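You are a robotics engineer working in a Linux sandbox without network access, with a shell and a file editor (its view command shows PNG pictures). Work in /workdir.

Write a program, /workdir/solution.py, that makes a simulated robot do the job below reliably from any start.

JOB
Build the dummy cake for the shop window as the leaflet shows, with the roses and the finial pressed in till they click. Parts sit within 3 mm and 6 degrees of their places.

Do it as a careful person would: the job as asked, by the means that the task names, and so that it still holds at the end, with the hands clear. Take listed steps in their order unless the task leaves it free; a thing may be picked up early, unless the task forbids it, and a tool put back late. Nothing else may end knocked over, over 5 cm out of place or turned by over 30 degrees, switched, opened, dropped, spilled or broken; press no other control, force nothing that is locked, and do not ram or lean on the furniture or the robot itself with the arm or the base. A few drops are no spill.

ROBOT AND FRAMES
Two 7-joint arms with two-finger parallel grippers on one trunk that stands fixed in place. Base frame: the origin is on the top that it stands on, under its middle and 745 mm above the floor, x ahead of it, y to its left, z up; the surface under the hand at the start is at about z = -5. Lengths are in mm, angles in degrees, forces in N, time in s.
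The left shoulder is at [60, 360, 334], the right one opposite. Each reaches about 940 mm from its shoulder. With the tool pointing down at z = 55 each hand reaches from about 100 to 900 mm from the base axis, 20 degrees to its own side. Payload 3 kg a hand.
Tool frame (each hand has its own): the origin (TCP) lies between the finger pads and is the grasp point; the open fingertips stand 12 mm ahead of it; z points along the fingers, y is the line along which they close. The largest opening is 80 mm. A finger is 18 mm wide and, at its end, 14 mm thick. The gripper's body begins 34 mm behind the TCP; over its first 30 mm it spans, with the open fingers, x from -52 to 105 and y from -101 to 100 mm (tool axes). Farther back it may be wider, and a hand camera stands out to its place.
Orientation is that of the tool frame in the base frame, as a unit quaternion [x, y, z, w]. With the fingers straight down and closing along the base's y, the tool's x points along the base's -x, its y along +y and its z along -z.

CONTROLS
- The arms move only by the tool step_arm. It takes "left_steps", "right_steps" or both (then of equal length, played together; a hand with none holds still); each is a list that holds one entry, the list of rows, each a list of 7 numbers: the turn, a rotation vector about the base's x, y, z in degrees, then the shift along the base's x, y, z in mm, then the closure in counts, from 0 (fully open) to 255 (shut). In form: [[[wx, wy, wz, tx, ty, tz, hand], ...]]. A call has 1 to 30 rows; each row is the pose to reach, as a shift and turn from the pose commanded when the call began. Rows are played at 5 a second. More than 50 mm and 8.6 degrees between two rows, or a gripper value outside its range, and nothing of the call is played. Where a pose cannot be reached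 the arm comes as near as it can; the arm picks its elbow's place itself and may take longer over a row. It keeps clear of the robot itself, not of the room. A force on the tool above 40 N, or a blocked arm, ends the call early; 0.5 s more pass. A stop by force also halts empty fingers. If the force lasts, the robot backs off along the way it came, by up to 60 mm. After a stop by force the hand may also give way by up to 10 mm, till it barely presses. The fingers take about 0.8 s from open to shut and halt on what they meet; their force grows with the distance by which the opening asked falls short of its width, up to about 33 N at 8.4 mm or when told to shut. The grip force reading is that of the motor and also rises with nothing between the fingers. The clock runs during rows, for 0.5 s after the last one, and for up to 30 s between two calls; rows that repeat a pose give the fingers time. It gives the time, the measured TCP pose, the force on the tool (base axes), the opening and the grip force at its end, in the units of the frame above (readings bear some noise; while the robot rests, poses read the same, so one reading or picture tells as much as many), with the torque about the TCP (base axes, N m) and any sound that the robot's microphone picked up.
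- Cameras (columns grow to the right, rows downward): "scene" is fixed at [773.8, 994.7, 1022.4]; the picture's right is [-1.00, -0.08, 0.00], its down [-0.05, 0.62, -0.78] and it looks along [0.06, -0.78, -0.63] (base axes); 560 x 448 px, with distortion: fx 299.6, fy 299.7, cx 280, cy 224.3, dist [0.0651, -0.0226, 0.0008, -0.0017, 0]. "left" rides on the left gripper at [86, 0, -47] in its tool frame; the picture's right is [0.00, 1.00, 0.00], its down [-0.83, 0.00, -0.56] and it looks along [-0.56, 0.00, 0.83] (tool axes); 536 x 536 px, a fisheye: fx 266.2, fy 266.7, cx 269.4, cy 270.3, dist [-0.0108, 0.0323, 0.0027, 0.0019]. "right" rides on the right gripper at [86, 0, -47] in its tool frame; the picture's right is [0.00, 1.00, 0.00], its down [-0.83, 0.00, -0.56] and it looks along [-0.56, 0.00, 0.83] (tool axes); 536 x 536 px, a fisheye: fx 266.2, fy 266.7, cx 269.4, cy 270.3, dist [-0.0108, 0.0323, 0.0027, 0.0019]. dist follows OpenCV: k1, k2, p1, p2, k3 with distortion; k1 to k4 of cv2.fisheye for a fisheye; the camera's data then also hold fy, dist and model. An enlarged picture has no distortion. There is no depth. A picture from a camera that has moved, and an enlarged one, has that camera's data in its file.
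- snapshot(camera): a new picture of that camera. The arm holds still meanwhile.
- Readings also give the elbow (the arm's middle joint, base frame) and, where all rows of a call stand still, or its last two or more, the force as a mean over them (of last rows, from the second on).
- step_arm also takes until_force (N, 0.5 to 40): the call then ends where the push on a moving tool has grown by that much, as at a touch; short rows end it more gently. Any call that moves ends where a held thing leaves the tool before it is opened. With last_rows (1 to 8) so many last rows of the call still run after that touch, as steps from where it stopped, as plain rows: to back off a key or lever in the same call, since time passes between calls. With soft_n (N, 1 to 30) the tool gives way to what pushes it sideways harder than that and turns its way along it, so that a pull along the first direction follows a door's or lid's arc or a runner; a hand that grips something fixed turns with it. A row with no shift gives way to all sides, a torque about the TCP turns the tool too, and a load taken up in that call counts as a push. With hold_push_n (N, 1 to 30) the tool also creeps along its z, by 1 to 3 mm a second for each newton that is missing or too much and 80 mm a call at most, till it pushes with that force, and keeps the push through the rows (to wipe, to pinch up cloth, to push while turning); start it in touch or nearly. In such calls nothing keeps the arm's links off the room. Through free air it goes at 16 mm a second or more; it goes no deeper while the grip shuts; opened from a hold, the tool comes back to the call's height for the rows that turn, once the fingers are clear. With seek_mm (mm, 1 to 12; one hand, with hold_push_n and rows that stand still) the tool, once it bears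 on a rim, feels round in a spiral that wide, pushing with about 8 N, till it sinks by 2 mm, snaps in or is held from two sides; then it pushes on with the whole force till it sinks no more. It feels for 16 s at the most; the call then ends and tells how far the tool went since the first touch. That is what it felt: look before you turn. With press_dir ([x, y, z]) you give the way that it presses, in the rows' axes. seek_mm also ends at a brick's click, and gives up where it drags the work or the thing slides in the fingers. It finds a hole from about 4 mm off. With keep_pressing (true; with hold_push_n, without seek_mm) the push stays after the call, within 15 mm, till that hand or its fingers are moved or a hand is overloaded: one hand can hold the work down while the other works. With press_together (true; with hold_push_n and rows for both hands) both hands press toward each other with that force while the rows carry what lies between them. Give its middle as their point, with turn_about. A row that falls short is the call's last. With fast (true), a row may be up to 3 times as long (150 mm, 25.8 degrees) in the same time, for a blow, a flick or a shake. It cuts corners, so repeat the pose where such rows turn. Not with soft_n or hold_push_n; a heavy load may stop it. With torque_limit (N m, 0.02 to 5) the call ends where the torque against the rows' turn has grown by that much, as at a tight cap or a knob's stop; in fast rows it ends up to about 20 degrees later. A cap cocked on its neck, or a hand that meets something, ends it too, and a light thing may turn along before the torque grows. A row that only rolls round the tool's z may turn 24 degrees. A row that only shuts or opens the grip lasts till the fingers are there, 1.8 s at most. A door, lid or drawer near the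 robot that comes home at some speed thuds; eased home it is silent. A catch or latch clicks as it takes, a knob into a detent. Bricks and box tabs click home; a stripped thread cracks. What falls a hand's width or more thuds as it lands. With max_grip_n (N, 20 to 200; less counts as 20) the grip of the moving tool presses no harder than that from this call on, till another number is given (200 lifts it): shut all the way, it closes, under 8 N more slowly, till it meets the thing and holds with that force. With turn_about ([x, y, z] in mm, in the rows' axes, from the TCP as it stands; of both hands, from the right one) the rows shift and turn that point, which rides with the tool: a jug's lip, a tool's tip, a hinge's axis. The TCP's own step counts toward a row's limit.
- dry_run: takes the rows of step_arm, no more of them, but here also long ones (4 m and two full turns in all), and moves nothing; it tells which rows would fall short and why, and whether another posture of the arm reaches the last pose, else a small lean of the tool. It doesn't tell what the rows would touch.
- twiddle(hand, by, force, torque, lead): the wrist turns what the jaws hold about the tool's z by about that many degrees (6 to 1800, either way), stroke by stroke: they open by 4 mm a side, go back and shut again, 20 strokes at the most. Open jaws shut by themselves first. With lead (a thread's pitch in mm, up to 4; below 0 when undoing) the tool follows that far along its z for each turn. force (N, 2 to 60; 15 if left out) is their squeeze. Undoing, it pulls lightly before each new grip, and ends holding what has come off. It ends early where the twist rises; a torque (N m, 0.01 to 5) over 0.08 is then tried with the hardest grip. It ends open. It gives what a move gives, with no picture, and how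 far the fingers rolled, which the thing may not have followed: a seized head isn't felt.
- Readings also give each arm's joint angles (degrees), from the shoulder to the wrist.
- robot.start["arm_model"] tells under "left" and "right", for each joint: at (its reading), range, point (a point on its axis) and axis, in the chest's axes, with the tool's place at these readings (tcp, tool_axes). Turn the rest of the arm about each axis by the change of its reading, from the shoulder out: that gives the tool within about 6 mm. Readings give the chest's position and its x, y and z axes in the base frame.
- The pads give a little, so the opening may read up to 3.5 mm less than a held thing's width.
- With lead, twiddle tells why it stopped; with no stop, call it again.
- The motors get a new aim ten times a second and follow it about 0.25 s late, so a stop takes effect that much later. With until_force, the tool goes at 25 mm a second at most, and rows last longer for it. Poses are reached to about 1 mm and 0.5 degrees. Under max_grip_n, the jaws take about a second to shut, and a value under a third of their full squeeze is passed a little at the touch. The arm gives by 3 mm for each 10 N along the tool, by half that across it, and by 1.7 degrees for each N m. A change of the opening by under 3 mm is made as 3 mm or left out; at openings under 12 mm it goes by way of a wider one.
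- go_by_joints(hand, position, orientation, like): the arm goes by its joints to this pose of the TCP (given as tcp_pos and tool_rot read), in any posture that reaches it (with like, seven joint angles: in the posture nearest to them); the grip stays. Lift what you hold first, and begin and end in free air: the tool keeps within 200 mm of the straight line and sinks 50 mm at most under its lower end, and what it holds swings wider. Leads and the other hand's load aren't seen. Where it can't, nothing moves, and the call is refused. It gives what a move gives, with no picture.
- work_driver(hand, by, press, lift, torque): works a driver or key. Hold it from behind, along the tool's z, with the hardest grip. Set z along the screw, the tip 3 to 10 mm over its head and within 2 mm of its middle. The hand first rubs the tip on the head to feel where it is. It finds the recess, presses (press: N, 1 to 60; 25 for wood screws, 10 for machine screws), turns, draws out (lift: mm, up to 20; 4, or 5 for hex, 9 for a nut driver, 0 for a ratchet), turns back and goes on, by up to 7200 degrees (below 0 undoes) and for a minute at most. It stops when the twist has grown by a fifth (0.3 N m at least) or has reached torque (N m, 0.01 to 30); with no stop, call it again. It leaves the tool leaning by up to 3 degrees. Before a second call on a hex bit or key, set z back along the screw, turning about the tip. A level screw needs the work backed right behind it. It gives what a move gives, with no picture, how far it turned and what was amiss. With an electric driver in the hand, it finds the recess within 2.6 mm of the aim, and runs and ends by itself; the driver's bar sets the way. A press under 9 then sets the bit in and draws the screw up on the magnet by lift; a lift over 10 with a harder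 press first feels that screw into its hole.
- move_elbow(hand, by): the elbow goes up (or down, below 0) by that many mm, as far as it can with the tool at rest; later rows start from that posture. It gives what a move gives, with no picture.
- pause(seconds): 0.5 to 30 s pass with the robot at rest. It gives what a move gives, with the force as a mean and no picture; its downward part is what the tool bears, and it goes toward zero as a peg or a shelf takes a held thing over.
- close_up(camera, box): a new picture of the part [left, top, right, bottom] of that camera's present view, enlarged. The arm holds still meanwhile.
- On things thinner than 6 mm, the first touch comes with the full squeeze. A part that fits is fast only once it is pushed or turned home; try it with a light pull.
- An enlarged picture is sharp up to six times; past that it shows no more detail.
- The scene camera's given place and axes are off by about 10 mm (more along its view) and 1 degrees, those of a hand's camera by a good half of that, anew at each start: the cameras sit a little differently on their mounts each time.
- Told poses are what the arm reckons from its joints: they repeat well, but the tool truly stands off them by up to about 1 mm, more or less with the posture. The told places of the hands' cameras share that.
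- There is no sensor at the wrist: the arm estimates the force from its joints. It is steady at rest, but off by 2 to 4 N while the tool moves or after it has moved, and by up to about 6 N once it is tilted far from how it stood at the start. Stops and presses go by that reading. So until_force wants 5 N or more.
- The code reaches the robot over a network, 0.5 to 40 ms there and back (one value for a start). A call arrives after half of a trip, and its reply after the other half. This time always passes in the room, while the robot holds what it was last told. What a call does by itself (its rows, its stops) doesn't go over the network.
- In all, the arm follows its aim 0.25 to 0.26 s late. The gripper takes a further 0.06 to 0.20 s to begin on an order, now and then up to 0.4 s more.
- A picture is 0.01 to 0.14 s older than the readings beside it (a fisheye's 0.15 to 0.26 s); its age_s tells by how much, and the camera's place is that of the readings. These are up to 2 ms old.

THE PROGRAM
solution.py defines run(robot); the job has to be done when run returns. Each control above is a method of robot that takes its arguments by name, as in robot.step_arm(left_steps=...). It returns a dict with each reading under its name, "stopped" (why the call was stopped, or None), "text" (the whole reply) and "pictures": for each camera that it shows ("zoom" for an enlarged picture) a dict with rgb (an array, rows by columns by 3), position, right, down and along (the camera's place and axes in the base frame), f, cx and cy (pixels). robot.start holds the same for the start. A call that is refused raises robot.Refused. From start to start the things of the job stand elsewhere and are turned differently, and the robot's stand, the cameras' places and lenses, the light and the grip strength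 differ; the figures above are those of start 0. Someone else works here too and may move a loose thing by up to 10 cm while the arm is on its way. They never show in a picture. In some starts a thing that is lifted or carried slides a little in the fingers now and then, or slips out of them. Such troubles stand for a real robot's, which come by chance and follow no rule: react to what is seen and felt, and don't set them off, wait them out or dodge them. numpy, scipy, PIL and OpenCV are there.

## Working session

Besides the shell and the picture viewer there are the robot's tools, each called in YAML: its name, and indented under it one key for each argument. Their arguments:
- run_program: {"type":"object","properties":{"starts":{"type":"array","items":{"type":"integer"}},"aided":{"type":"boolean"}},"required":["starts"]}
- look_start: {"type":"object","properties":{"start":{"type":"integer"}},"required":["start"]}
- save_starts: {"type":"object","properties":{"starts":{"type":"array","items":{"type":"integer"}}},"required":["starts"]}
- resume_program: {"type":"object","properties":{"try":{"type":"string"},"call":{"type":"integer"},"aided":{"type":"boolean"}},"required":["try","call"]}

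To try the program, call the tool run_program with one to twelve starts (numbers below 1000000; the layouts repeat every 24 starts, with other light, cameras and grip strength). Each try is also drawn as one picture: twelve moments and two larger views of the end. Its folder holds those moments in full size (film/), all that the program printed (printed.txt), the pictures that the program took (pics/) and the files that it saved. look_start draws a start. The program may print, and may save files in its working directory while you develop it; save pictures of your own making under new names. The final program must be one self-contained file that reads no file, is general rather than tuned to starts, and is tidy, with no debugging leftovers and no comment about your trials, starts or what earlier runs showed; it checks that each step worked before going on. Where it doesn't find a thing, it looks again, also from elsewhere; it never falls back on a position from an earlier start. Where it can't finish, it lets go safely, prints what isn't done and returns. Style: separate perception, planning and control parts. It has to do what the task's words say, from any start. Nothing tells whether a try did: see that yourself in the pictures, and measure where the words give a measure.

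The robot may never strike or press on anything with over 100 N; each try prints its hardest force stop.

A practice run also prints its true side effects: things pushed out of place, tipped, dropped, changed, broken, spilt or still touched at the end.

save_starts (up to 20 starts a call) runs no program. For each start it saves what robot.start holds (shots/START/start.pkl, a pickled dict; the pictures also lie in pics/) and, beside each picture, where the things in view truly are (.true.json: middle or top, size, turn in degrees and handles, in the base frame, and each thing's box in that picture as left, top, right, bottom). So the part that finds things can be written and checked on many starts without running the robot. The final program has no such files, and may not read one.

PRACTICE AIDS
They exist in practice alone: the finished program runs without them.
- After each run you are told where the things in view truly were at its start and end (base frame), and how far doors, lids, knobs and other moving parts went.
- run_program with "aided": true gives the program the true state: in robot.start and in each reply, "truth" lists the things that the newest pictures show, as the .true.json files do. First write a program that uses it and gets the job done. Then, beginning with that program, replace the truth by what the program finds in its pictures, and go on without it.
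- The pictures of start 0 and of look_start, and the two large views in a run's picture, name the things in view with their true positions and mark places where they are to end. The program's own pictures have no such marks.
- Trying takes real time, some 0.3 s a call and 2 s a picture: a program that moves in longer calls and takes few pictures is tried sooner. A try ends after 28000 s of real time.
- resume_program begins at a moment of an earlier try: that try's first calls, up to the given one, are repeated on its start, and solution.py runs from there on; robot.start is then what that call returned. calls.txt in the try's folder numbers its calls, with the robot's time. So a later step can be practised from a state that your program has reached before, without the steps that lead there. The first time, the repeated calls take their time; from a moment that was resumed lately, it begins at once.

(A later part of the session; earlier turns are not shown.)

View /workdir/tmp/a.png

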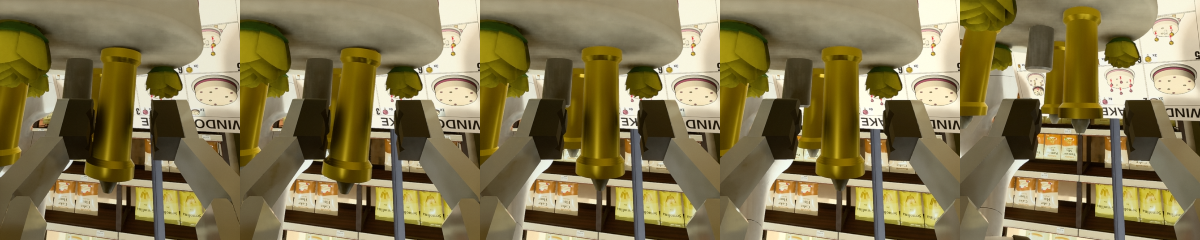

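```bash
cd /workdir && ls && wc -l src/*.py
```

```text
dev
mk.sh
pics
runs
sb.sh
shots
solution.py
src
start0
tmp
tr.sh
  114 src/a_geometry.py
  169 src/b_kit.py
  214 src/c_views.py
  388 src/d_parts.py
  109 src/e_checks.py
   83 src/f_chain.py
  399 src/g_planner.py
  177 src/h_arm.py
   92 src/i_crew.py
  246 src/j_builder.py
 1991 total
```

```bash
cd /workdir && cat src/j_builder.py
```

```text
# ======================================================================================
# Control: the job
# ======================================================================================

class Builder(Crew):
    TRIES = 8       # for each step of the leaflet

    def __init__(self, robot):
        super().__init__(robot)
        self.doubts = []        # points near which loose parts may have moved

    def build(self):
        self.insist(self.set_up)
        self.search(self.scene.kit.at(RACK[1]))
        for place in self.places():
            self.insist(self.complete, place)

    def places(self):
        """The leaflet's steps, in its order."""
        kit, built = self.scene.kit, self.scene.built
        yield from socket_places(kit, "pink rose", kit.frame, PINK_SOCKETS)
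        yield from socket_places(kit, "pillar", kit.frame, GOLD_SOCKETS)
        yield tier_place(kit, "middle tier", built[-3:])
        face = self.insist(self.survey_face, built[-1])
        yield from socket_places(kit, "yellow rose", face, YELLOW_SOCKETS)
        yield from socket_places(kit, "pillar", face, UPPER_GOLD_SOCKETS)
        yield tier_place(kit, "top tier", built[-3:])
        yield finial_place(kit, built[-1])

    def insist(self, step, *arguments):
        """Tries a step, each time with empty hands and an up-to-date scene, till it works."""
        for tries_left in reversed(range(self.TRIES)):
            try:
                self.tidy_up()
                return step(*arguments)
            except Setback as setback:
                note('SETBACK', setback); dump(self)
                if not tries_left:
                    raise

    def tidy_up(self):
        """Empties the hands, looks where things may have moved, and parks the arms."""
        for arm in self.arms:
            if arm.held and arm.width < 3:
                self.doubts.append(arm.pose[:3, 3])
                arm.held = None
            arm.back_out()
            if arm.held:
                self.lay_down(arm, {})
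        self.settle_doubts()
        for arm in self.arms:
            self.park(arm)

    def settle_doubts(self):
        while self.doubts:
            point = self.doubts.pop()
            self.look_round(point)
            self.search(point)

    def complete(self, place):
        if place.part not in self.scene.built:
            self.put(place, self.fetch(place))
        self.check(place)
        if place.click_due:
            self.press_from_above(place)

    def fetch(self, place):
        """Gets a part into a hand such that the hand can put it in its place. Gives that move."""
        planner, shape, foot = self.planner, place.part.shape, place.part.foot
        lean_costs = {arm: planner.lean_costs(arm, shape, foot) for arm in self.arms}
        for _ in range(6):
            parts = [part for part in self.scene.loose if part.shape is shape]
            part, move = planner.pick(parts, lean_costs)
            if move is None or move.cost > planner.RISKY:
                part, move = planner.clearing(parts, lean_costs, move.cost - 1 if move else np.inf) or (part, move)
            if move is None:
                self.doubts += [part.centre for part in parts[:1]] or [foot]
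                raise Setback(f"no {shape.name} can be " + ("gripped" if parts else "found"))
            arm = move.arm
            self.take(part, move)
            if part.shape is shape:
                yaws = place.yaw - self.hole_heading(arm) + np.array([0, 120, 240]) if shape.is_tier else range(0, 360, 10)
                setting = planner.setting(arm, arm.held, foot, yaws)
                if setting:
                    return setting
            self.lay_down(arm, lean_costs[arm])
            self.tidy_up()
        raise Setback(f"no grip on a {shape.name} suits its place")

    def take(self, part, move):
        """Picks up a loose part, after a last look at it, and sees how it lies in the hand."""
        arm, scene, name = move.arm, self.scene, part.shape.name
        arm.aim_fingers(80)
        self.go(move.raised(HOVER))
        self.doubts.append(part.centre)
        seen = scene.refit(part, [arm.close_view(part.centre, part.shape.radius + 55)])
        note('take', name, scene.kit.local(part.centre).round(), 'cost', round(move.cost, 1), lean_of(move, part), seen and (seen.centre - part.centre, angle_between(seen.axis, part.axis).round(), round(getattr(seen, 'share', 0), 2)))
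        if seen is None or norm(seen.centre - part.centre) > 5 or angle_between(seen.axis, part.axis) > 20:
            raise Setback(f"a {name} is not where it was")
        sight = unit(part.centre - arm.eye)
        shift = np.cross(sight, np.cross(seen.centre - part.centre, sight))
        goal = shifted(move.tool, shift * [1, 1, 0])
        self.planner.failed_grips.append(goal)
        arm.fingers(move.width)
        arm.dive(shifted(goal, 35 * Z))
        if arm.feel(goal, 8, step=2.5) and arm.pose[2, 3] > goal[2, 3] + 3:
            raise Setback(f"the fingers met something over a {name}")
        arm.fingers(0)
        if arm.width < 3:
            raise Setback(f"the fingers missed a {name}")
        scene.loose.remove(part)
        arm.held = part.carried(inverse(arm.pose) @ pose(position=shift))
        arm.back_out()
        self.see_held(arm)
        self.planner.failed_grips.pop()
        self.doubts.pop()

    @staticmethod
    def see_held(arm):
        """Measures how a hand holds its part. Gives the picture."""
        expected = arm.held.carried(arm.pose)
        view = arm.close_view(expected.centre, max(expected.shape.length / 2, expected.shape.radius) + 15)
        seen, share = fit_held(expected, arm.pose, view)
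        note('held', round(share, 2), 'moved', seen.foot - expected.foot, angle_between(seen.axis, expected.axis).round(1), 'w', arm.width)
        keep('held', expected, seen, arm.pose, [view])
        if share < 0.45:
            raise Setback(f"it is not plain how the {seen.shape.name} lies in the fingers")
        arm.held = seen.carried(inverse(arm.pose))
        return view

    def lay_down(self, arm, lean_costs):
        """Lays the held part on a free spot."""
        move = needed(self.planner.laying(arm, arm.held, lean_costs), "there is no room to lay a part down")
        self.go(move.raised(HOVER), settle=0)
        arm.dive(shifted(move.tool, 15 * Z))
        arm.feel(shifted(move.tool, -1.5 * Z), 6)
        part, arm.held = arm.held.carried(arm.pose), None
        note('laid', self.scene.kit.local(part.centre).round(), part.axis, (arm.pose - move.tool)[2, 3].round(1))
        self.scene.loose.append(part)
        self.doubts.append(part.centre)
        arm.fingers(move.width)
        arm.back_out()

    def hole_heading(self, arm):
        """Finds the holes in the underside of a held tier. Gives the heading of one of them
        when the tier is swung upright from the tool's frame."""
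        if arm.held.shape.name == "middle tier":        # its gold sockets lie in line with them
            view = self.see_held(arm)
            frame = top_face(arm.held.carried(arm.pose), view)
        else:
            self.go(self.planner.showing(arm))
            self.see_held(arm)
            tier = arm.held.carried(arm.pose)
            self.go(self.planner.lookout(arm.other, tier.foot[None], [-30], tier.foot, 290))
            arm.other.open_wide()
            view = arm.other.close_view(tier.centre, 70)
            tier, share = cross_check(tier, arm.eye, view)
            keep('under', tier, tier, arm.pose, [view])
            frame = underside(tier, view)
            self.park(arm.other)
        frame = needed(frame, "the tier's holes do not show")
        return heading(swing(arm.held.axis, Z) @ arm.pose[:3, :3].T @ -frame[:3, 0])

    def survey_face(self, tier):
        """The frame of the built middle tier's sockets."""
        arm, face = self.arms[self.surveys % 2], tier.at(tier.shape.seat)
        self.surveys += 1
        self.go(self.planner.lookout(arm, face[None] + 30 * Z, [45], distance=200))
        arm.open_wide()
        return needed(top_face(tier, arm.close_view(face, tier.shape.radius + 10)), "the upper sockets do not show")

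    def watch(self, arm, place):
        """Takes an arm to where its camera has a part's place in view."""
        arm.aim_fingers(80)
        self.go(self.planner.lookout(arm, place.part.foot + (place.entry + np.c_[[0, 8, 16]]) * Z))

    def line_up(self, arm, place):
        """Brings a held part just over its place, by both cameras. Gives the tool's pose
        in which the part will be home."""
        goal = place.part
        for _ in range(4):
            self.see_held(arm)
            part = arm.held.carried(arm.pose)
            view = arm.other.close_view(goal.foot + place.entry * Z, goal.shape.radius + 30)
            before = view.position
            anchor(view, place.marks)
            seen, share = cross_check(part, arm.eye, view)
            note('cross', round(share, 2), 'anchor', view.position - before, 'moved', seen.foot - part.foot, 'off', seen.foot - goal.foot, seen.axis[:2])
            keep('cross', part, seen, arm.pose, [view])
            rotation = swing(seen.axis, goal.axis)
            home = pose(rotation, goal.foot - rotation @ seen.foot) @ arm.pose
            arm.line(shifted(home, (place.entry + 5) * Z), step=4, settle=1)
            if norm((seen.foot - goal.foot)[:2]) < 1.2 and angle_between(seen.axis, goal.axis) < 2.5:
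                break
        return home

    def put(self, place, move):
        """Puts a held part in its place and lets go of it."""
        arm, goal, clicks = move.arm, place.part, self.link.clicks
        self.go(move.raised(RETREAT), settle=0)
        arm.dive(shifted(move.tool, (place.entry + 9) * Z))
        self.watch(arm.other, place)
        for _ in range(3):
            home = self.line_up(arm, place)
            arm.feel(shifted(home, -3 * Z), 6, step=1.5)
            note('short by', (arm.pose - home)[:3, 3], 'tilt', angle_between(home[:3, 2], -Z).round())
            if (arm.pose - home)[2, 3] < 0.4 * place.entry:
                break
            arm.line(shifted(home, (place.entry + 9) * Z), step=4, settle=1)
        else:
            raise Setback(f"the {goal.shape.name} does not go in")
        if place.click_due and self.link.clicks == clicks:
            arm.press()
        place.click_due &= self.link.clicks == clicks
        arm.held = None
        self.scene.built.append(goal)
        arm.fingers(move.width)
        arm.back_out()

    def check(self, place):
        """Makes sure that a part stands in its place."""
        goal = place.part
        arm = max(self.arms, key=lambda a: norm(a.eye - goal.centre))
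        self.park(arm.other)
        self.watch(arm, place)
        view = arm.close_view(goal.centre, goal.shape.radius + 30)
        seen, share = fit_placed(goal, view)
        note('placed', goal.shape.name, round(share, 2), seen.foot - goal.foot, seen.axis[:2], 'UNCLICKED' * place.click_due)
        keep('placed', goal, seen, arm.pose, [view])

    def press_from_above(self, place):
        """Presses a part that has not clicked yet with the shut fingers."""
        self.tidy_up()
        move, clicks = needed(self.planner.pressing(self.arms, place.part), "no room to press"), self.link.clicks
        arm = move.arm
        arm.aim_fingers(0)
        self.go(move.raised(RETREAT), settle=0)
        arm.dive(shifted(move.tool, 15 * Z))
        arm.feel(shifted(move.tool, -6 * Z), 6, step=1.5)
        arm.press()
        place.click_due = self.link.clicks == clicks
        arm.back_out()
        if place.click_due:
            raise Setback(f"a {place.part.shape.name} has not clicked")
```

```bash
cd /workdir && cat src/g_planner.py
```

```text
# ======================================================================================
# Planning: free space, grips and routes
# ======================================================================================

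def balls(radius, *axes):
    return grid(*axes, [radius])


# The hand as balls (x, y, z, radius) in the tool's frame; a finger's y counts from its pad.
FINGER = np.vstack([balls(0, np.linspace(-8.8, 8.8, 5), [0, 7, 14], [12.4]),
                    balls(0, [-8.8, 0, 8.8], [0, 14], [3, -6]),
                    balls(5, [-5.5, 5.5], [15], [-16]), balls(5, [-5.5, 5.5], [5, 21.5], [-29])])
BODY = np.vstack([balls(12, [-10, 10], np.linspace(-90, 90, 13), [-46]),
                  balls(27, [0], np.linspace(-78, 78, 6), [-75]),
                  balls(12, [-42, -27], [-30, -10, 10, 30], [-54]),
                  balls(17, [-37], [-25, 0, 25], [-82]),
                  balls(17, [93], [0], [-58]), balls(12, [42, 66], [0], [-64]),
                  balls(54, [0], [0], [-125, -170]), balls(26, [0], [-72, 72], [-135])])
PAD_MIDDLE = 3.0 * Z
HOVER = 75.0        # from this height over a grip the fingers clear every loose part
RETREAT = 45.0      # from this height over a part's place, the part or the open fingers are clear

# Where the pads can take a part: heights over its foot, and its thickness there. It is put
# in its place by the first; the others serve to fetch it.
GRIP_PLACES = {"pink rose": [(28.5, 22.4), (24.5, 22.4)], "yellow rose": [(28.5, 22.4), (24.5, 22.4)],
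               "pillar": [(45, 15.8), (39, 15.8), (29, 15.8), (17, 19.3), (60, 19.3)],
               "finial": [(17, 27.2), (14, 27.2), (41.5, 25.4)],
               "middle tier": [(69, 15.6)], "top tier": [(59.6, 14.8)]}

# A grip's lean is the angle from the tool's x, where the camera is, to the gripped part's
# foot. With these leans the camera sees the foot, and the hand can stand the part upright.
SETTING_LEANS = [30, 40, 45, 50, 55, 60, 65, 75, 90]


@dataclass(eq=False)
class Move:
    """A pose for an arm's tool, with the posture and the opening that go with it."""
    arm: object
    tool: np.ndarray
    posture: np.ndarray
    width: float = 80.0
    cost: float = 0.0

    def raised(self, height):
        tool = shifted(self.tool, height * Z)
        return replace(self, tool=tool, posture=self.arm.chain.converge(tool[None], self.posture[None])[0][0])


@dataclass(eq=False)
class Place:
    """Where a part belongs."""
    part: Part
    entry: float        # how far over its place the part first meets its hole, pins or post
    marks: list         # things of known place that show next to it
    yaw: float = 0.0    # of a tier: the heading of one of the pillars under it
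    click_due: bool = False


def socket_places(kit, name, face, pattern):
    shape = kit.shapes[name]
    mark = kit.shapes["rose socket" if shape.is_rose else "pillar socket"]
    return [Place(Part(shape, mouth - shape.seat * Z, Z), shape.seat, [Part(mark, mouth, Z)], click_due=shape.is_rose)
            for mouth in carry(face, kit.scale * pattern)]


def tier_place(kit, name, pillars):
    shoulder = pillars[0].shape.seat + kit.scale * PILLAR_HEIGHT
    foot = np.mean([pillar.at(shoulder) for pillar in pillars], axis=0)
    return Place(Part(kit.shapes[name], foot, Z), pillars[0].shape.length - shoulder, pillars,
                 yaw=heading(pillars[0].foot - foot))


def finial_place(kit, tier):
    return Place(Part(kit.shapes["finial"], tier.at(tier.shape.seat), Z),
                 tier.shape.length - tier.shape.seat, [tier], click_due=True)


def grip_places(shape):
    return shape.scale * np.array(GRIP_PLACES[shape.name])


def grip_axes(axes, closings, leans):
    """The tool's axes for grips across parts' axes."""
    leans = np.radians(leans)[..., None]
    x = -axes * np.cos(leans) - np.cross(closings, axes) * np.sin(leans)
    return np.stack(np.broadcast_arrays(x, closings, np.cross(x, closings)), -1)


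def grip_poses(rotations, points, shifts):
    """Poses with the pads' middle at the points, then shifted (sideways, up) along the pads."""
    closings = rotations[..., 1]
    up = unit(Z - closings * closings[..., 2:])
    return pose(rotations, points - rotations @ PAD_MIDDLE
                + shifts[..., :1] * np.cross(up, closings) + shifts[..., 1:] * up)


def grip_options(part):
    """Ways to grip a part, as arrays: the tool's poses, the part's thickness between the
    pads, the lean (-1 if the grip is not across the axis) and how unsafe the grip is."""
    shape, options = part.shape, []
    level = frame_along(part.axis, Z + 1e-3 * X)
    shifts = grid([0], [0]) if shape.is_tier else grid([0, -4, 4], [0, 2, 3.5, 5, 6.5, 8])

    def add(rotations, height, thickness, leans, risk):
        i, k = grid(range(len(rotations)), range(len(shifts))).astype(int).T
        tools = grip_poses(rotations[i], part.at(height), shifts[k])
        thickness, leans, risk = (np.broadcast_to(a, len(rotations))[i] for a in (thickness, leans, risk))
        risk = risk + (norm(shifts[k]) / 6) ** 4 + norm(shifts[k]) / 10 + 6 * tools[:, 2, 1] ** 2
        leans = np.where((tools[:, :3, :3] @ PAD_MIDDLE + tools[:, :3, 3] - part.at(height)) @ part.axis > -1, leans, -1)
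        sane = (tools[:, 2, 2] < -0.38) & (abs(tools[:, 2, 1]) < 0.6)
        options.append((tools[sane], thickness[sane], leans[sane], risk[sane]))

    for place, (height, thickness) in enumerate(grip_places(shape)):
        leans = [90] if shape.is_tier else range(0, 360, 15) if place else SETTING_LEANS
        rolls, leans = grid(np.arange(0, 360, 15), leans).T
        add(grip_axes(part.axis, ring(1, rolls) @ level.T, leans), height, thickness,
            -1 if place else leans, 0.5 * max(0, place - 1))
    if not shape.is_tier:
        rolls, ends = grid(np.arange(-42, 43, 6), [1, -1]).T
        closings, ahead = ends[:, None] * part.axis, -ring(1, rolls) @ level.T
        add(np.stack([np.cross(closings, ahead), closings, ahead], -1), shape.length / 2, shape.length, -1, 2.5)
    if shape.is_rose:
        plumb = np.array([tool_down(*angles) for angles in grid(np.arange(0, 360, 10), [-20, 0, 20, 40])])
        skew = abs(plumb[..., 1] @ part.axis)
        add(plumb[skew < 0.8], height, thickness, -1, 1 + 4 * skew[skew < 0.8] ** 2)
    return [np.concatenate(column) for column in zip(*options)]


def cheapest(costs, assess, limit=np.inf, batch=120):
    """The cheapest move. assess turns a batch of indices into moves, adding to their costs."""
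    best, order = None, np.argsort(costs)
    for first in range(0, len(order), batch):
        chosen = order[first:first + batch]
        chosen = chosen[costs[chosen] < limit - 0.3]
        if not len(chosen):
            break
        for move in assess(chosen):
            if move.cost < limit:
                best, limit = move, move.cost
    return best


class Planner:
    DETOUR, RISKY = 8.0, 16.0       # costs: of a regrip, and of a grip that is better avoided

    def __init__(self, scene):
        self.scene, self.kit, self.failed_grips = scene, scene.kit, []
        kit, leaflet, half = scene.kit, scene.leaflet, scene.leaflet.half_width + 4
        self.blocks = [(inverse(kit.frame), block * kit.scale) for block in (kit.table, BOARD, RACK)]
        self.blocks += [(inverse(leaflet.frame), np.array([[-8, -half, 0], [2, half, leaflet.HEIGHT * half]])),
                        (inverse(leaflet.stand), np.array([[-220, -half, -9], [0, half, 0]]))]

    def gap(self, spheres, ignore=(), ground=True):
        """The least distance of each set of balls from the things on the table, up to 60 mm."""
        points, radii = spheres[..., :3].reshape(-1, 3), spheres[..., 3].ravel()
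        gaps = np.full(len(points), 60.0)
        for into, (low, high) in self.blocks[0 if ground else 3:]:
            out = abs(carry(into, points) - (low + high) / 2) - (high - low) / 2
            gaps = np.minimum(gaps, norm(np.maximum(out, 0)) + np.minimum(out.max(1), 0) - radii)
        low, high = (points - radii[:, None]).min(0, initial=1e6), (points + radii[:, None]).max(0, initial=-1e6)
        for part in [self.kit.bottom_tier] + self.scene.loose + self.scene.built:
            reach = np.hypot(part.shape.length / 2, part.shape.radius) + 25
            if part not in ignore and norm(np.clip(part.centre, low, high) - part.centre) < reach:
                near = np.nonzero(norm(points - part.centre) - radii < reach)[0]
                gaps[near] = np.minimum(gaps[near], part.distance(points[near]) - radii[near] - 0.5)
        return gaps.reshape(spheres.shape[:-1]).min(-1)

    @staticmethod
    def hand_balls(tools, widths):
        finger = FINGER + np.multiply.outer(np.broadcast_to(widths, len(tools)) / 2, [[0, 1, 0, 0]])
        local = np.concatenate([finger, finger * [1, -1, 1, 1], np.tile(BODY, (len(tools), 1, 1))], 1)
        return np.concatenate([carry(tools, local[..., :3]), local[..., 3:]], 2)

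    @staticmethod
    def load_balls(tools, held):
        shape = held.shape
        if shape.is_tier:
            points = carry(held.frame, ring(shape.radius - 8, np.arange(0, 360, 20), np.c_[[8, 40]]).reshape(-1, 3))
            radii = np.full(len(points), 10.0)
        else:
            z = np.linspace(0.08, 0.92, 9) * shape.length
            points, radii = held.at(z), np.minimum(shape.radius_at(z), np.minimum(z, shape.length - z))
        return np.insert(carry(tools, points), 3, radii, 2)

    @staticmethod
    def arm_balls(arm, postures):
        _, places, axes = arm.chain.forward(postures)
        elbow, wrist, flange = places[:, 3], places[:, 5], places[:, 6]
        points = [elbow + share * (wrist - elbow) for share in (0, 0.25, 0.5, 0.75, 1)]
        points += [wrist + 70 * axes[:, 5], wrist - 70 * axes[:, 5], flange]
        return np.insert(np.stack(points, 1), 3, [100, 100, 90, 85, 70, 60, 60, 65], 2)

    def arm_gap(self, arm, postures, tools):
        """How far an arm's links stay from the things on the table, and arm and hand from
        the other arm."""
        other = arm.other
        others = np.vstack([self.arm_balls(other, other.joints)[0], self.hand_balls(other.pose[None], 80)[0, ::3]])
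        links = self.arm_balls(arm, postures)
        mine = np.concatenate([links, self.hand_balls(tools, 80)[:, ::3]], 1)[:, :, None]
        apart = norm(mine[..., :3] - others[:, :3]) - mine[..., 3] - others[:, 3]
        return np.minimum(self.gap(links), apart.min((1, 2), initial=60) - 15)

    def assess(self, arm, tools, widths, costs, ignore=(), margin=0.0, rise=HOVER):
        """Yields the index and the move for each pose that the arm can come down to."""
        widths, costs = np.broadcast_to(widths, len(tools)), np.broadcast_to(costs, len(tools))
        k = np.nonzero(norm(tools[:, :3, 3] - 200 * tools[:, :3, 2] - arm.chain.shoulder) < 800)[0]
        gaps = self.gap(self.hand_balls(tools[k], widths[k]), ignore) - margin
        k, gaps = k[gaps > 0.3], gaps[gaps > 0.3]
        if not len(k):
            return
        postures, strain = arm.chain.solve(tools[k])
        k, gaps, postures, strain = (a[np.isfinite(strain)] for a in (k, gaps, postures, strain))
        if not len(k):
            return
        strain += arm.chain.converge(shifted(tools[k], rise * Z), postures)[1]
        room = self.arm_gap(arm, postures, tools[k])
        for height in (12, 30):
            gaps = np.minimum(gaps, self.gap(self.hand_balls(shifted(tools[k], height * Z), widths[k]), ignore))
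        total = (costs[k] + strain / 2 + 1.5 * np.exp(-gaps / 2) + np.exp(-room / 15)
                 + abs(tools[k, 1, 3] - arm.chain.shoulder[1]) / 600)
        for i in np.nonzero(np.isfinite(total) & (room > 3) & (gaps > 0.3))[0]:
            yield k[i], Move(arm, tools[k[i]], postures[i], widths[k[i]], total[i])

    def choose(self, arm, tools, widths=80.0, costs=0.0, **options):
        return min((move for _, move in self.assess(arm, tools, widths, costs, **options)),
                   key=lambda move: move.cost, default=None)

    def setting(self, arm, held, foot, yaws=range(0, 360, 10), margin=0.0):
        """How the arm can stand a part, given in the tool's frame, upright on a spot."""
        if held.axis[2] > -0.4 or abs(held.axis[1]) > 0.3 or held.axis[0] > 0.3:
            return None
        rotations = turn(Z, yaws) @ swing(held.axis, Z)
        width = grip_places(held.shape)[0, 1] + 9
        return self.choose(arm, pose(rotations, foot - rotations @ held.foot), width, margin=margin, rise=RETREAT)

    def lean_costs(self, arm, shape, foot):
        """For each lean that will do: how hard it is to stand such a part on a spot with it."""
        costs = {}
        for lean in [90] if shape.is_tier else SETTING_LEANS:
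            axis = -turn(Y, -lean) @ X
            held = Part(shape, PAD_MIDDLE - axis * grip_places(shape)[0, 0], axis)
            move = self.setting(arm, held, foot, np.arange(0, 360, 15), margin=2 if shape.name == "pillar" else 0.5)
            if move:
                costs[lean] = move.cost + (max(0, 70 - lean) / 25) ** 2
        return costs

    def grip(self, arm, part, lean_costs, limit=np.inf):
        """The best grip on a part. One whose lean has no cost given is charged the detour
        of laying the part down and gripping it anew; one like a failed one costs more."""
        tools, thickness, leans, risk = grip_options(part)
        tilt = angle_between(tools[:, :3, 2], -Z)
        to_level = np.degrees(np.arcsin(np.minimum(abs(tools[:, :3, 2] @ part.axis), 1)))
        direct = np.array([lean_costs.get(lean, np.inf) for lean in leans])
        costs = risk + np.minimum(direct, self.DETOUR + tilt / 60 + (to_level / 40) ** 4)
        for tool in self.failed_grips:
            alike = np.einsum("nij,ij->n", tools[:, :3, :3], tool[:3, :3]) > 2.85
            costs += 2 * (alike & (norm((tools - tool)[:, :3, 3]) < 15))
        i, spare = grid(range(len(tools)), [9, 4.5]).T
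        i = i.astype(int)
        tools, widths, costs = tools[i], np.minimum(thickness[i] + spare, 80), costs[i] + 1.2 * (spare < 9)

        def assess(k):
            hand = self.hand_balls(tools[k], widths[k])
            k = k[(part.distance(hand[..., :3]) - hand[..., 3]).min(1) > 0.5]
            return [move for _, move in self.assess(arm, tools[k], widths[k], costs[k], [part])]

        return cheapest(costs, assess, limit)

    def pick(self, parts, lean_costs, limit=np.inf):
        """The part that is easiest to take, with one of the arms that have lean costs, and the grip."""
        best = None, None
        for part, arm in product(parts, lean_costs):
            move = self.grip(arm, part, lean_costs[arm], limit)
            if move:
                best, limit = (part, move), move.cost
        return best

    def clearing(self, parts, lean_costs, limit):
        """A loose part to move away, so that one of these can be taken at less than the limit,
        and the grip on it."""
        small = [part for part in self.scene.loose if not part.shape.is_tier]
        for count, part in product((1, 2, 4), parts):
            near = sorted((p for p in small if 0 < norm(p.centre - part.centre) < 150),
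                          key=lambda p: norm(p.centre - part.centre) - 2 * p.centre[2])[:count]
            cleared = copy(self.scene)
            cleared.loose = [p for p in cleared.loose if p not in near]
            if near and Planner(cleared).pick([part], lean_costs, limit)[1]:
                blocker, move = self.pick(near, dict.fromkeys(lean_costs, {}), limit)
                if move:
                    return blocker, move
        return None

    def free_spots(self, radius):
        """Level places with nothing near them, and a cost for each."""
        spots = self.kit.at(grid(np.arange(-200, 121, 20), np.arange(-533, 534, 26), [0]))
        spots[:, 2] = self.kit.ground(spots)
        around = self.kit.ground(spots[:, None] + ring(radius, np.arange(0, 360, 20)))
        spots = spots[(abs(around - spots[:, 2:]) > 1).sum(1) < 2]
        room = self.gap(np.insert(spots + 10 * Z, 3, radius, 1)[:, None], ground=False)
        costs = (self.kit.at(RACK[1])[2] - spots[:, 2]) / 20 + np.exp(-room / 15)
        return spots[room > 3], costs[room > 3]

    def laying(self, arm, held, lean_costs):
        """How to lay a held part down so that it can be gripped with one of these leans."""
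        shape = held.shape
        height, thickness = grip_places(shape)[0]
        spots, spot_costs = self.free_spots(max(shape.length / 2, shape.radius) + 12)
        spot_costs = spot_costs + norm(spots - arm.pose[:3, 3]) / 500
        if shape.is_tier:
            moves = (self.setting(arm, held, spot) for spot in spots[np.argsort(spot_costs)])
            return next(filter(None, moves), None)
        k, yaws, leans = grid(np.argsort(spot_costs)[:60], np.arange(0, 360, 30) + self.kit.yaw,
                              [lean for lean in lean_costs if lean <= 60] or [45]).T
        k, axes = k.astype(int), ring(1, yaws)
        centres = spots[k] + (shape.radius + 0.5) * Z
        costs = spot_costs[k] + [lean_costs.get(lean, 0) for lean in leans]
        regrips = grip_poses(grip_axes(axes, np.cross(Z, axes), leans),
                             centres + (height - shape.length / 2) * axes, np.array([0, 15.0 - shape.radius]))
        slope = np.degrees(np.arcsin(held.axis[2]))

        def lay_for(chosen):
            fits = sorted(self.assess(arm, regrips[chosen], thickness + 30, costs[chosen]),
                          key=lambda fit: fit[1].cost)[:12]
            if not fits:
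                return []
            i, share, roll = grid(range(len(fits)), np.linspace(0, 1, 1 + int(abs(slope) / 14)),
                                  [0, -30, 30, -15, 15] if abs(held.axis[1]) > 0.1 else [0]).T
            i = i.astype(int)
            j = chosen[[index for index, _ in fits]][i]
            tips = np.radians(-slope * share)[:, None]
            aims = axes[j] * np.cos(tips) + Z * np.sin(tips)
            rotations = frame_along(aims, 1e-3 * axes[j] * np.sign(tips) - Z) @ turn(Z, roll) @ frame_along(held.axis, Z + 1e-3 * X).T
            rests = centres[j] - (hover(shape, self.kit, np.hstack([centres[j], aims]))[:, None] - 1) * Z
            total = np.array([move.cost for _, move in fits])[i] + abs(slope * share) / 8 + abs(roll) / 30
            return [move for _, move in self.assess(arm, pose(rotations, rests - rotations @ held.centre),
                                                    min(arm.width + 12, 80), total)]

        return cheapest(costs + 2, lay_for)

    def pressing(self, arms, part):
        """A pose with the shut fingertips just over a built part."""
        tools = pose([tool_down(yaw) for yaw in range(-90, 91, 30)], part.at(part.shape.length + 15))
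        moves = [self.choose(arm, tools, 0, ignore=[part], rise=RETREAT) for arm in arms]
        return min(filter(None, moves), key=lambda move: move.cost, default=None)

    def showing(self, arm):
        """A pose in which the other hand's camera can see a held tier from below."""
        return self.choose(arm, pose([tool_down(yaw) for yaw in range(-90, 91, 30)], [430, 0, 460]), rise=0)

    def lookout(self, arm, targets, elevations=(18, 26, 34), middle=None, distance=410):
        """A place beside the cake (or another middle) from which an arm's camera sees some
        points past the other hand, and across that hand's own line of sight."""
        azimuths, elevations, dips = grid(np.arange(45, 136, 15), elevations, [12, 28]).T
        eyes = (self.kit.centre if middle is None else middle) + ring(distance, self.kit.yaw + arm.side * azimuths)
        eyes[:, 2] = targets[0][2] + norm((eyes - targets[0])[:, :2]) * np.tan(np.radians(elevations))
        tools = np.array([arm.viewpoint(tool_down(heading(targets[0] - eye), pitch), eye)
                          for eye, pitch in zip(eyes, elevations + dips - 56)])
        sights = unit(eyes[:, None] - targets)
        points = (targets + np.geomspace(6, 250, 24)[:, None, None, None] * sights).swapaxes(0, 1).reshape(len(eyes), -1, 3)
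        hand = self.hand_balls(arm.other.pose[None], arm.other.width)[0]
        clear = np.minimum(self.gap(np.insert(points + 12 * Z, 3, 0, 2), ground=False),
                           (norm(points[:, :, None] - hand[:, :3]) - hand[:, 3]).min((1, 2)))
        along = abs(sights[:, 0] @ unit(arm.other.eye - targets[0]))
        costs = 12 * np.exp(-np.maximum(clear, -3) / 3) + 4 * along ** 4 + norm(eyes - arm.eye) / 400
        return self.choose(arm, tools, costs=costs, margin=25, rise=0)

    def overlook(self, arm, point, used):
        """A place from which an arm's camera looks down on a point, apart from those used."""
        azimuths, yaws = grid(np.arange(0, 360, 45), np.arange(-135, 136, 45)).T
        sights = ring(0.37, azimuths, 0.93)
        eyes = point + 290 * sights
        tools = np.array([arm.viewpoint(tool_down(yaw, 15 + 15 * np.cos(np.radians(azimuth - yaw))), eye)
                          for azimuth, yaw, eye in zip(azimuths, yaws, eyes)])
        clear = self.gap(np.insert(point + sights[:, None] * np.arange(70, 290, 20)[:, None], 3, 0, 2))
        turns = norm(turn_vector(tools[:, :3, :3] @ arm.pose[:3, :3].T))
        costs = 6 * np.exp(-np.maximum(clear, -10) / 20) + turns / 60 + norm(eyes - arm.eye) / 300
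        costs += sum(10 * np.exp(-(norm(eyes - eye) / 110) ** 2) for eye in used)
        return self.choose(arm, tools, costs=costs, margin=25, rise=0)

    def route(self, move):
        """Postures on the way to a move: the lowest arch that keeps well clear of everything,
        or else the one with the most room."""
        arm, best, least = move.arm, None, -14
        for level in 0, 140, 200, 270, 340, 410, 480:
            stops = [arm.joints, arm.chain.lifted(arm.joints, level), arm.chain.lifted(move.posture, level), move.posture]
            way = np.vstack([np.linspace(a, b, int(abs(b - a).max() / 2) + 2) for a, b in zip(stops, stops[1:])])
            tools = arm.chain.forward(way)[0]
            gaps = np.minimum(self.gap(self.hand_balls(tools, arm.width)), self.arm_gap(arm, way, tools) + 15)
            if arm.held:
                gaps = np.minimum(gaps, self.gap(self.load_balls(tools, arm.held)))
            wanted = np.min([np.minimum(gaps[end] - 3 + norm(way - way[end]) / 2, 22) for end in (0, -1)], axis=0)
            spare = (gaps - wanted).min()
            if spare > 0:
                return stops[1:]
            if spare > least and (gaps > np.minimum(wanted, 6)).all():
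                best, least = stops[1:], spare
        return best
```

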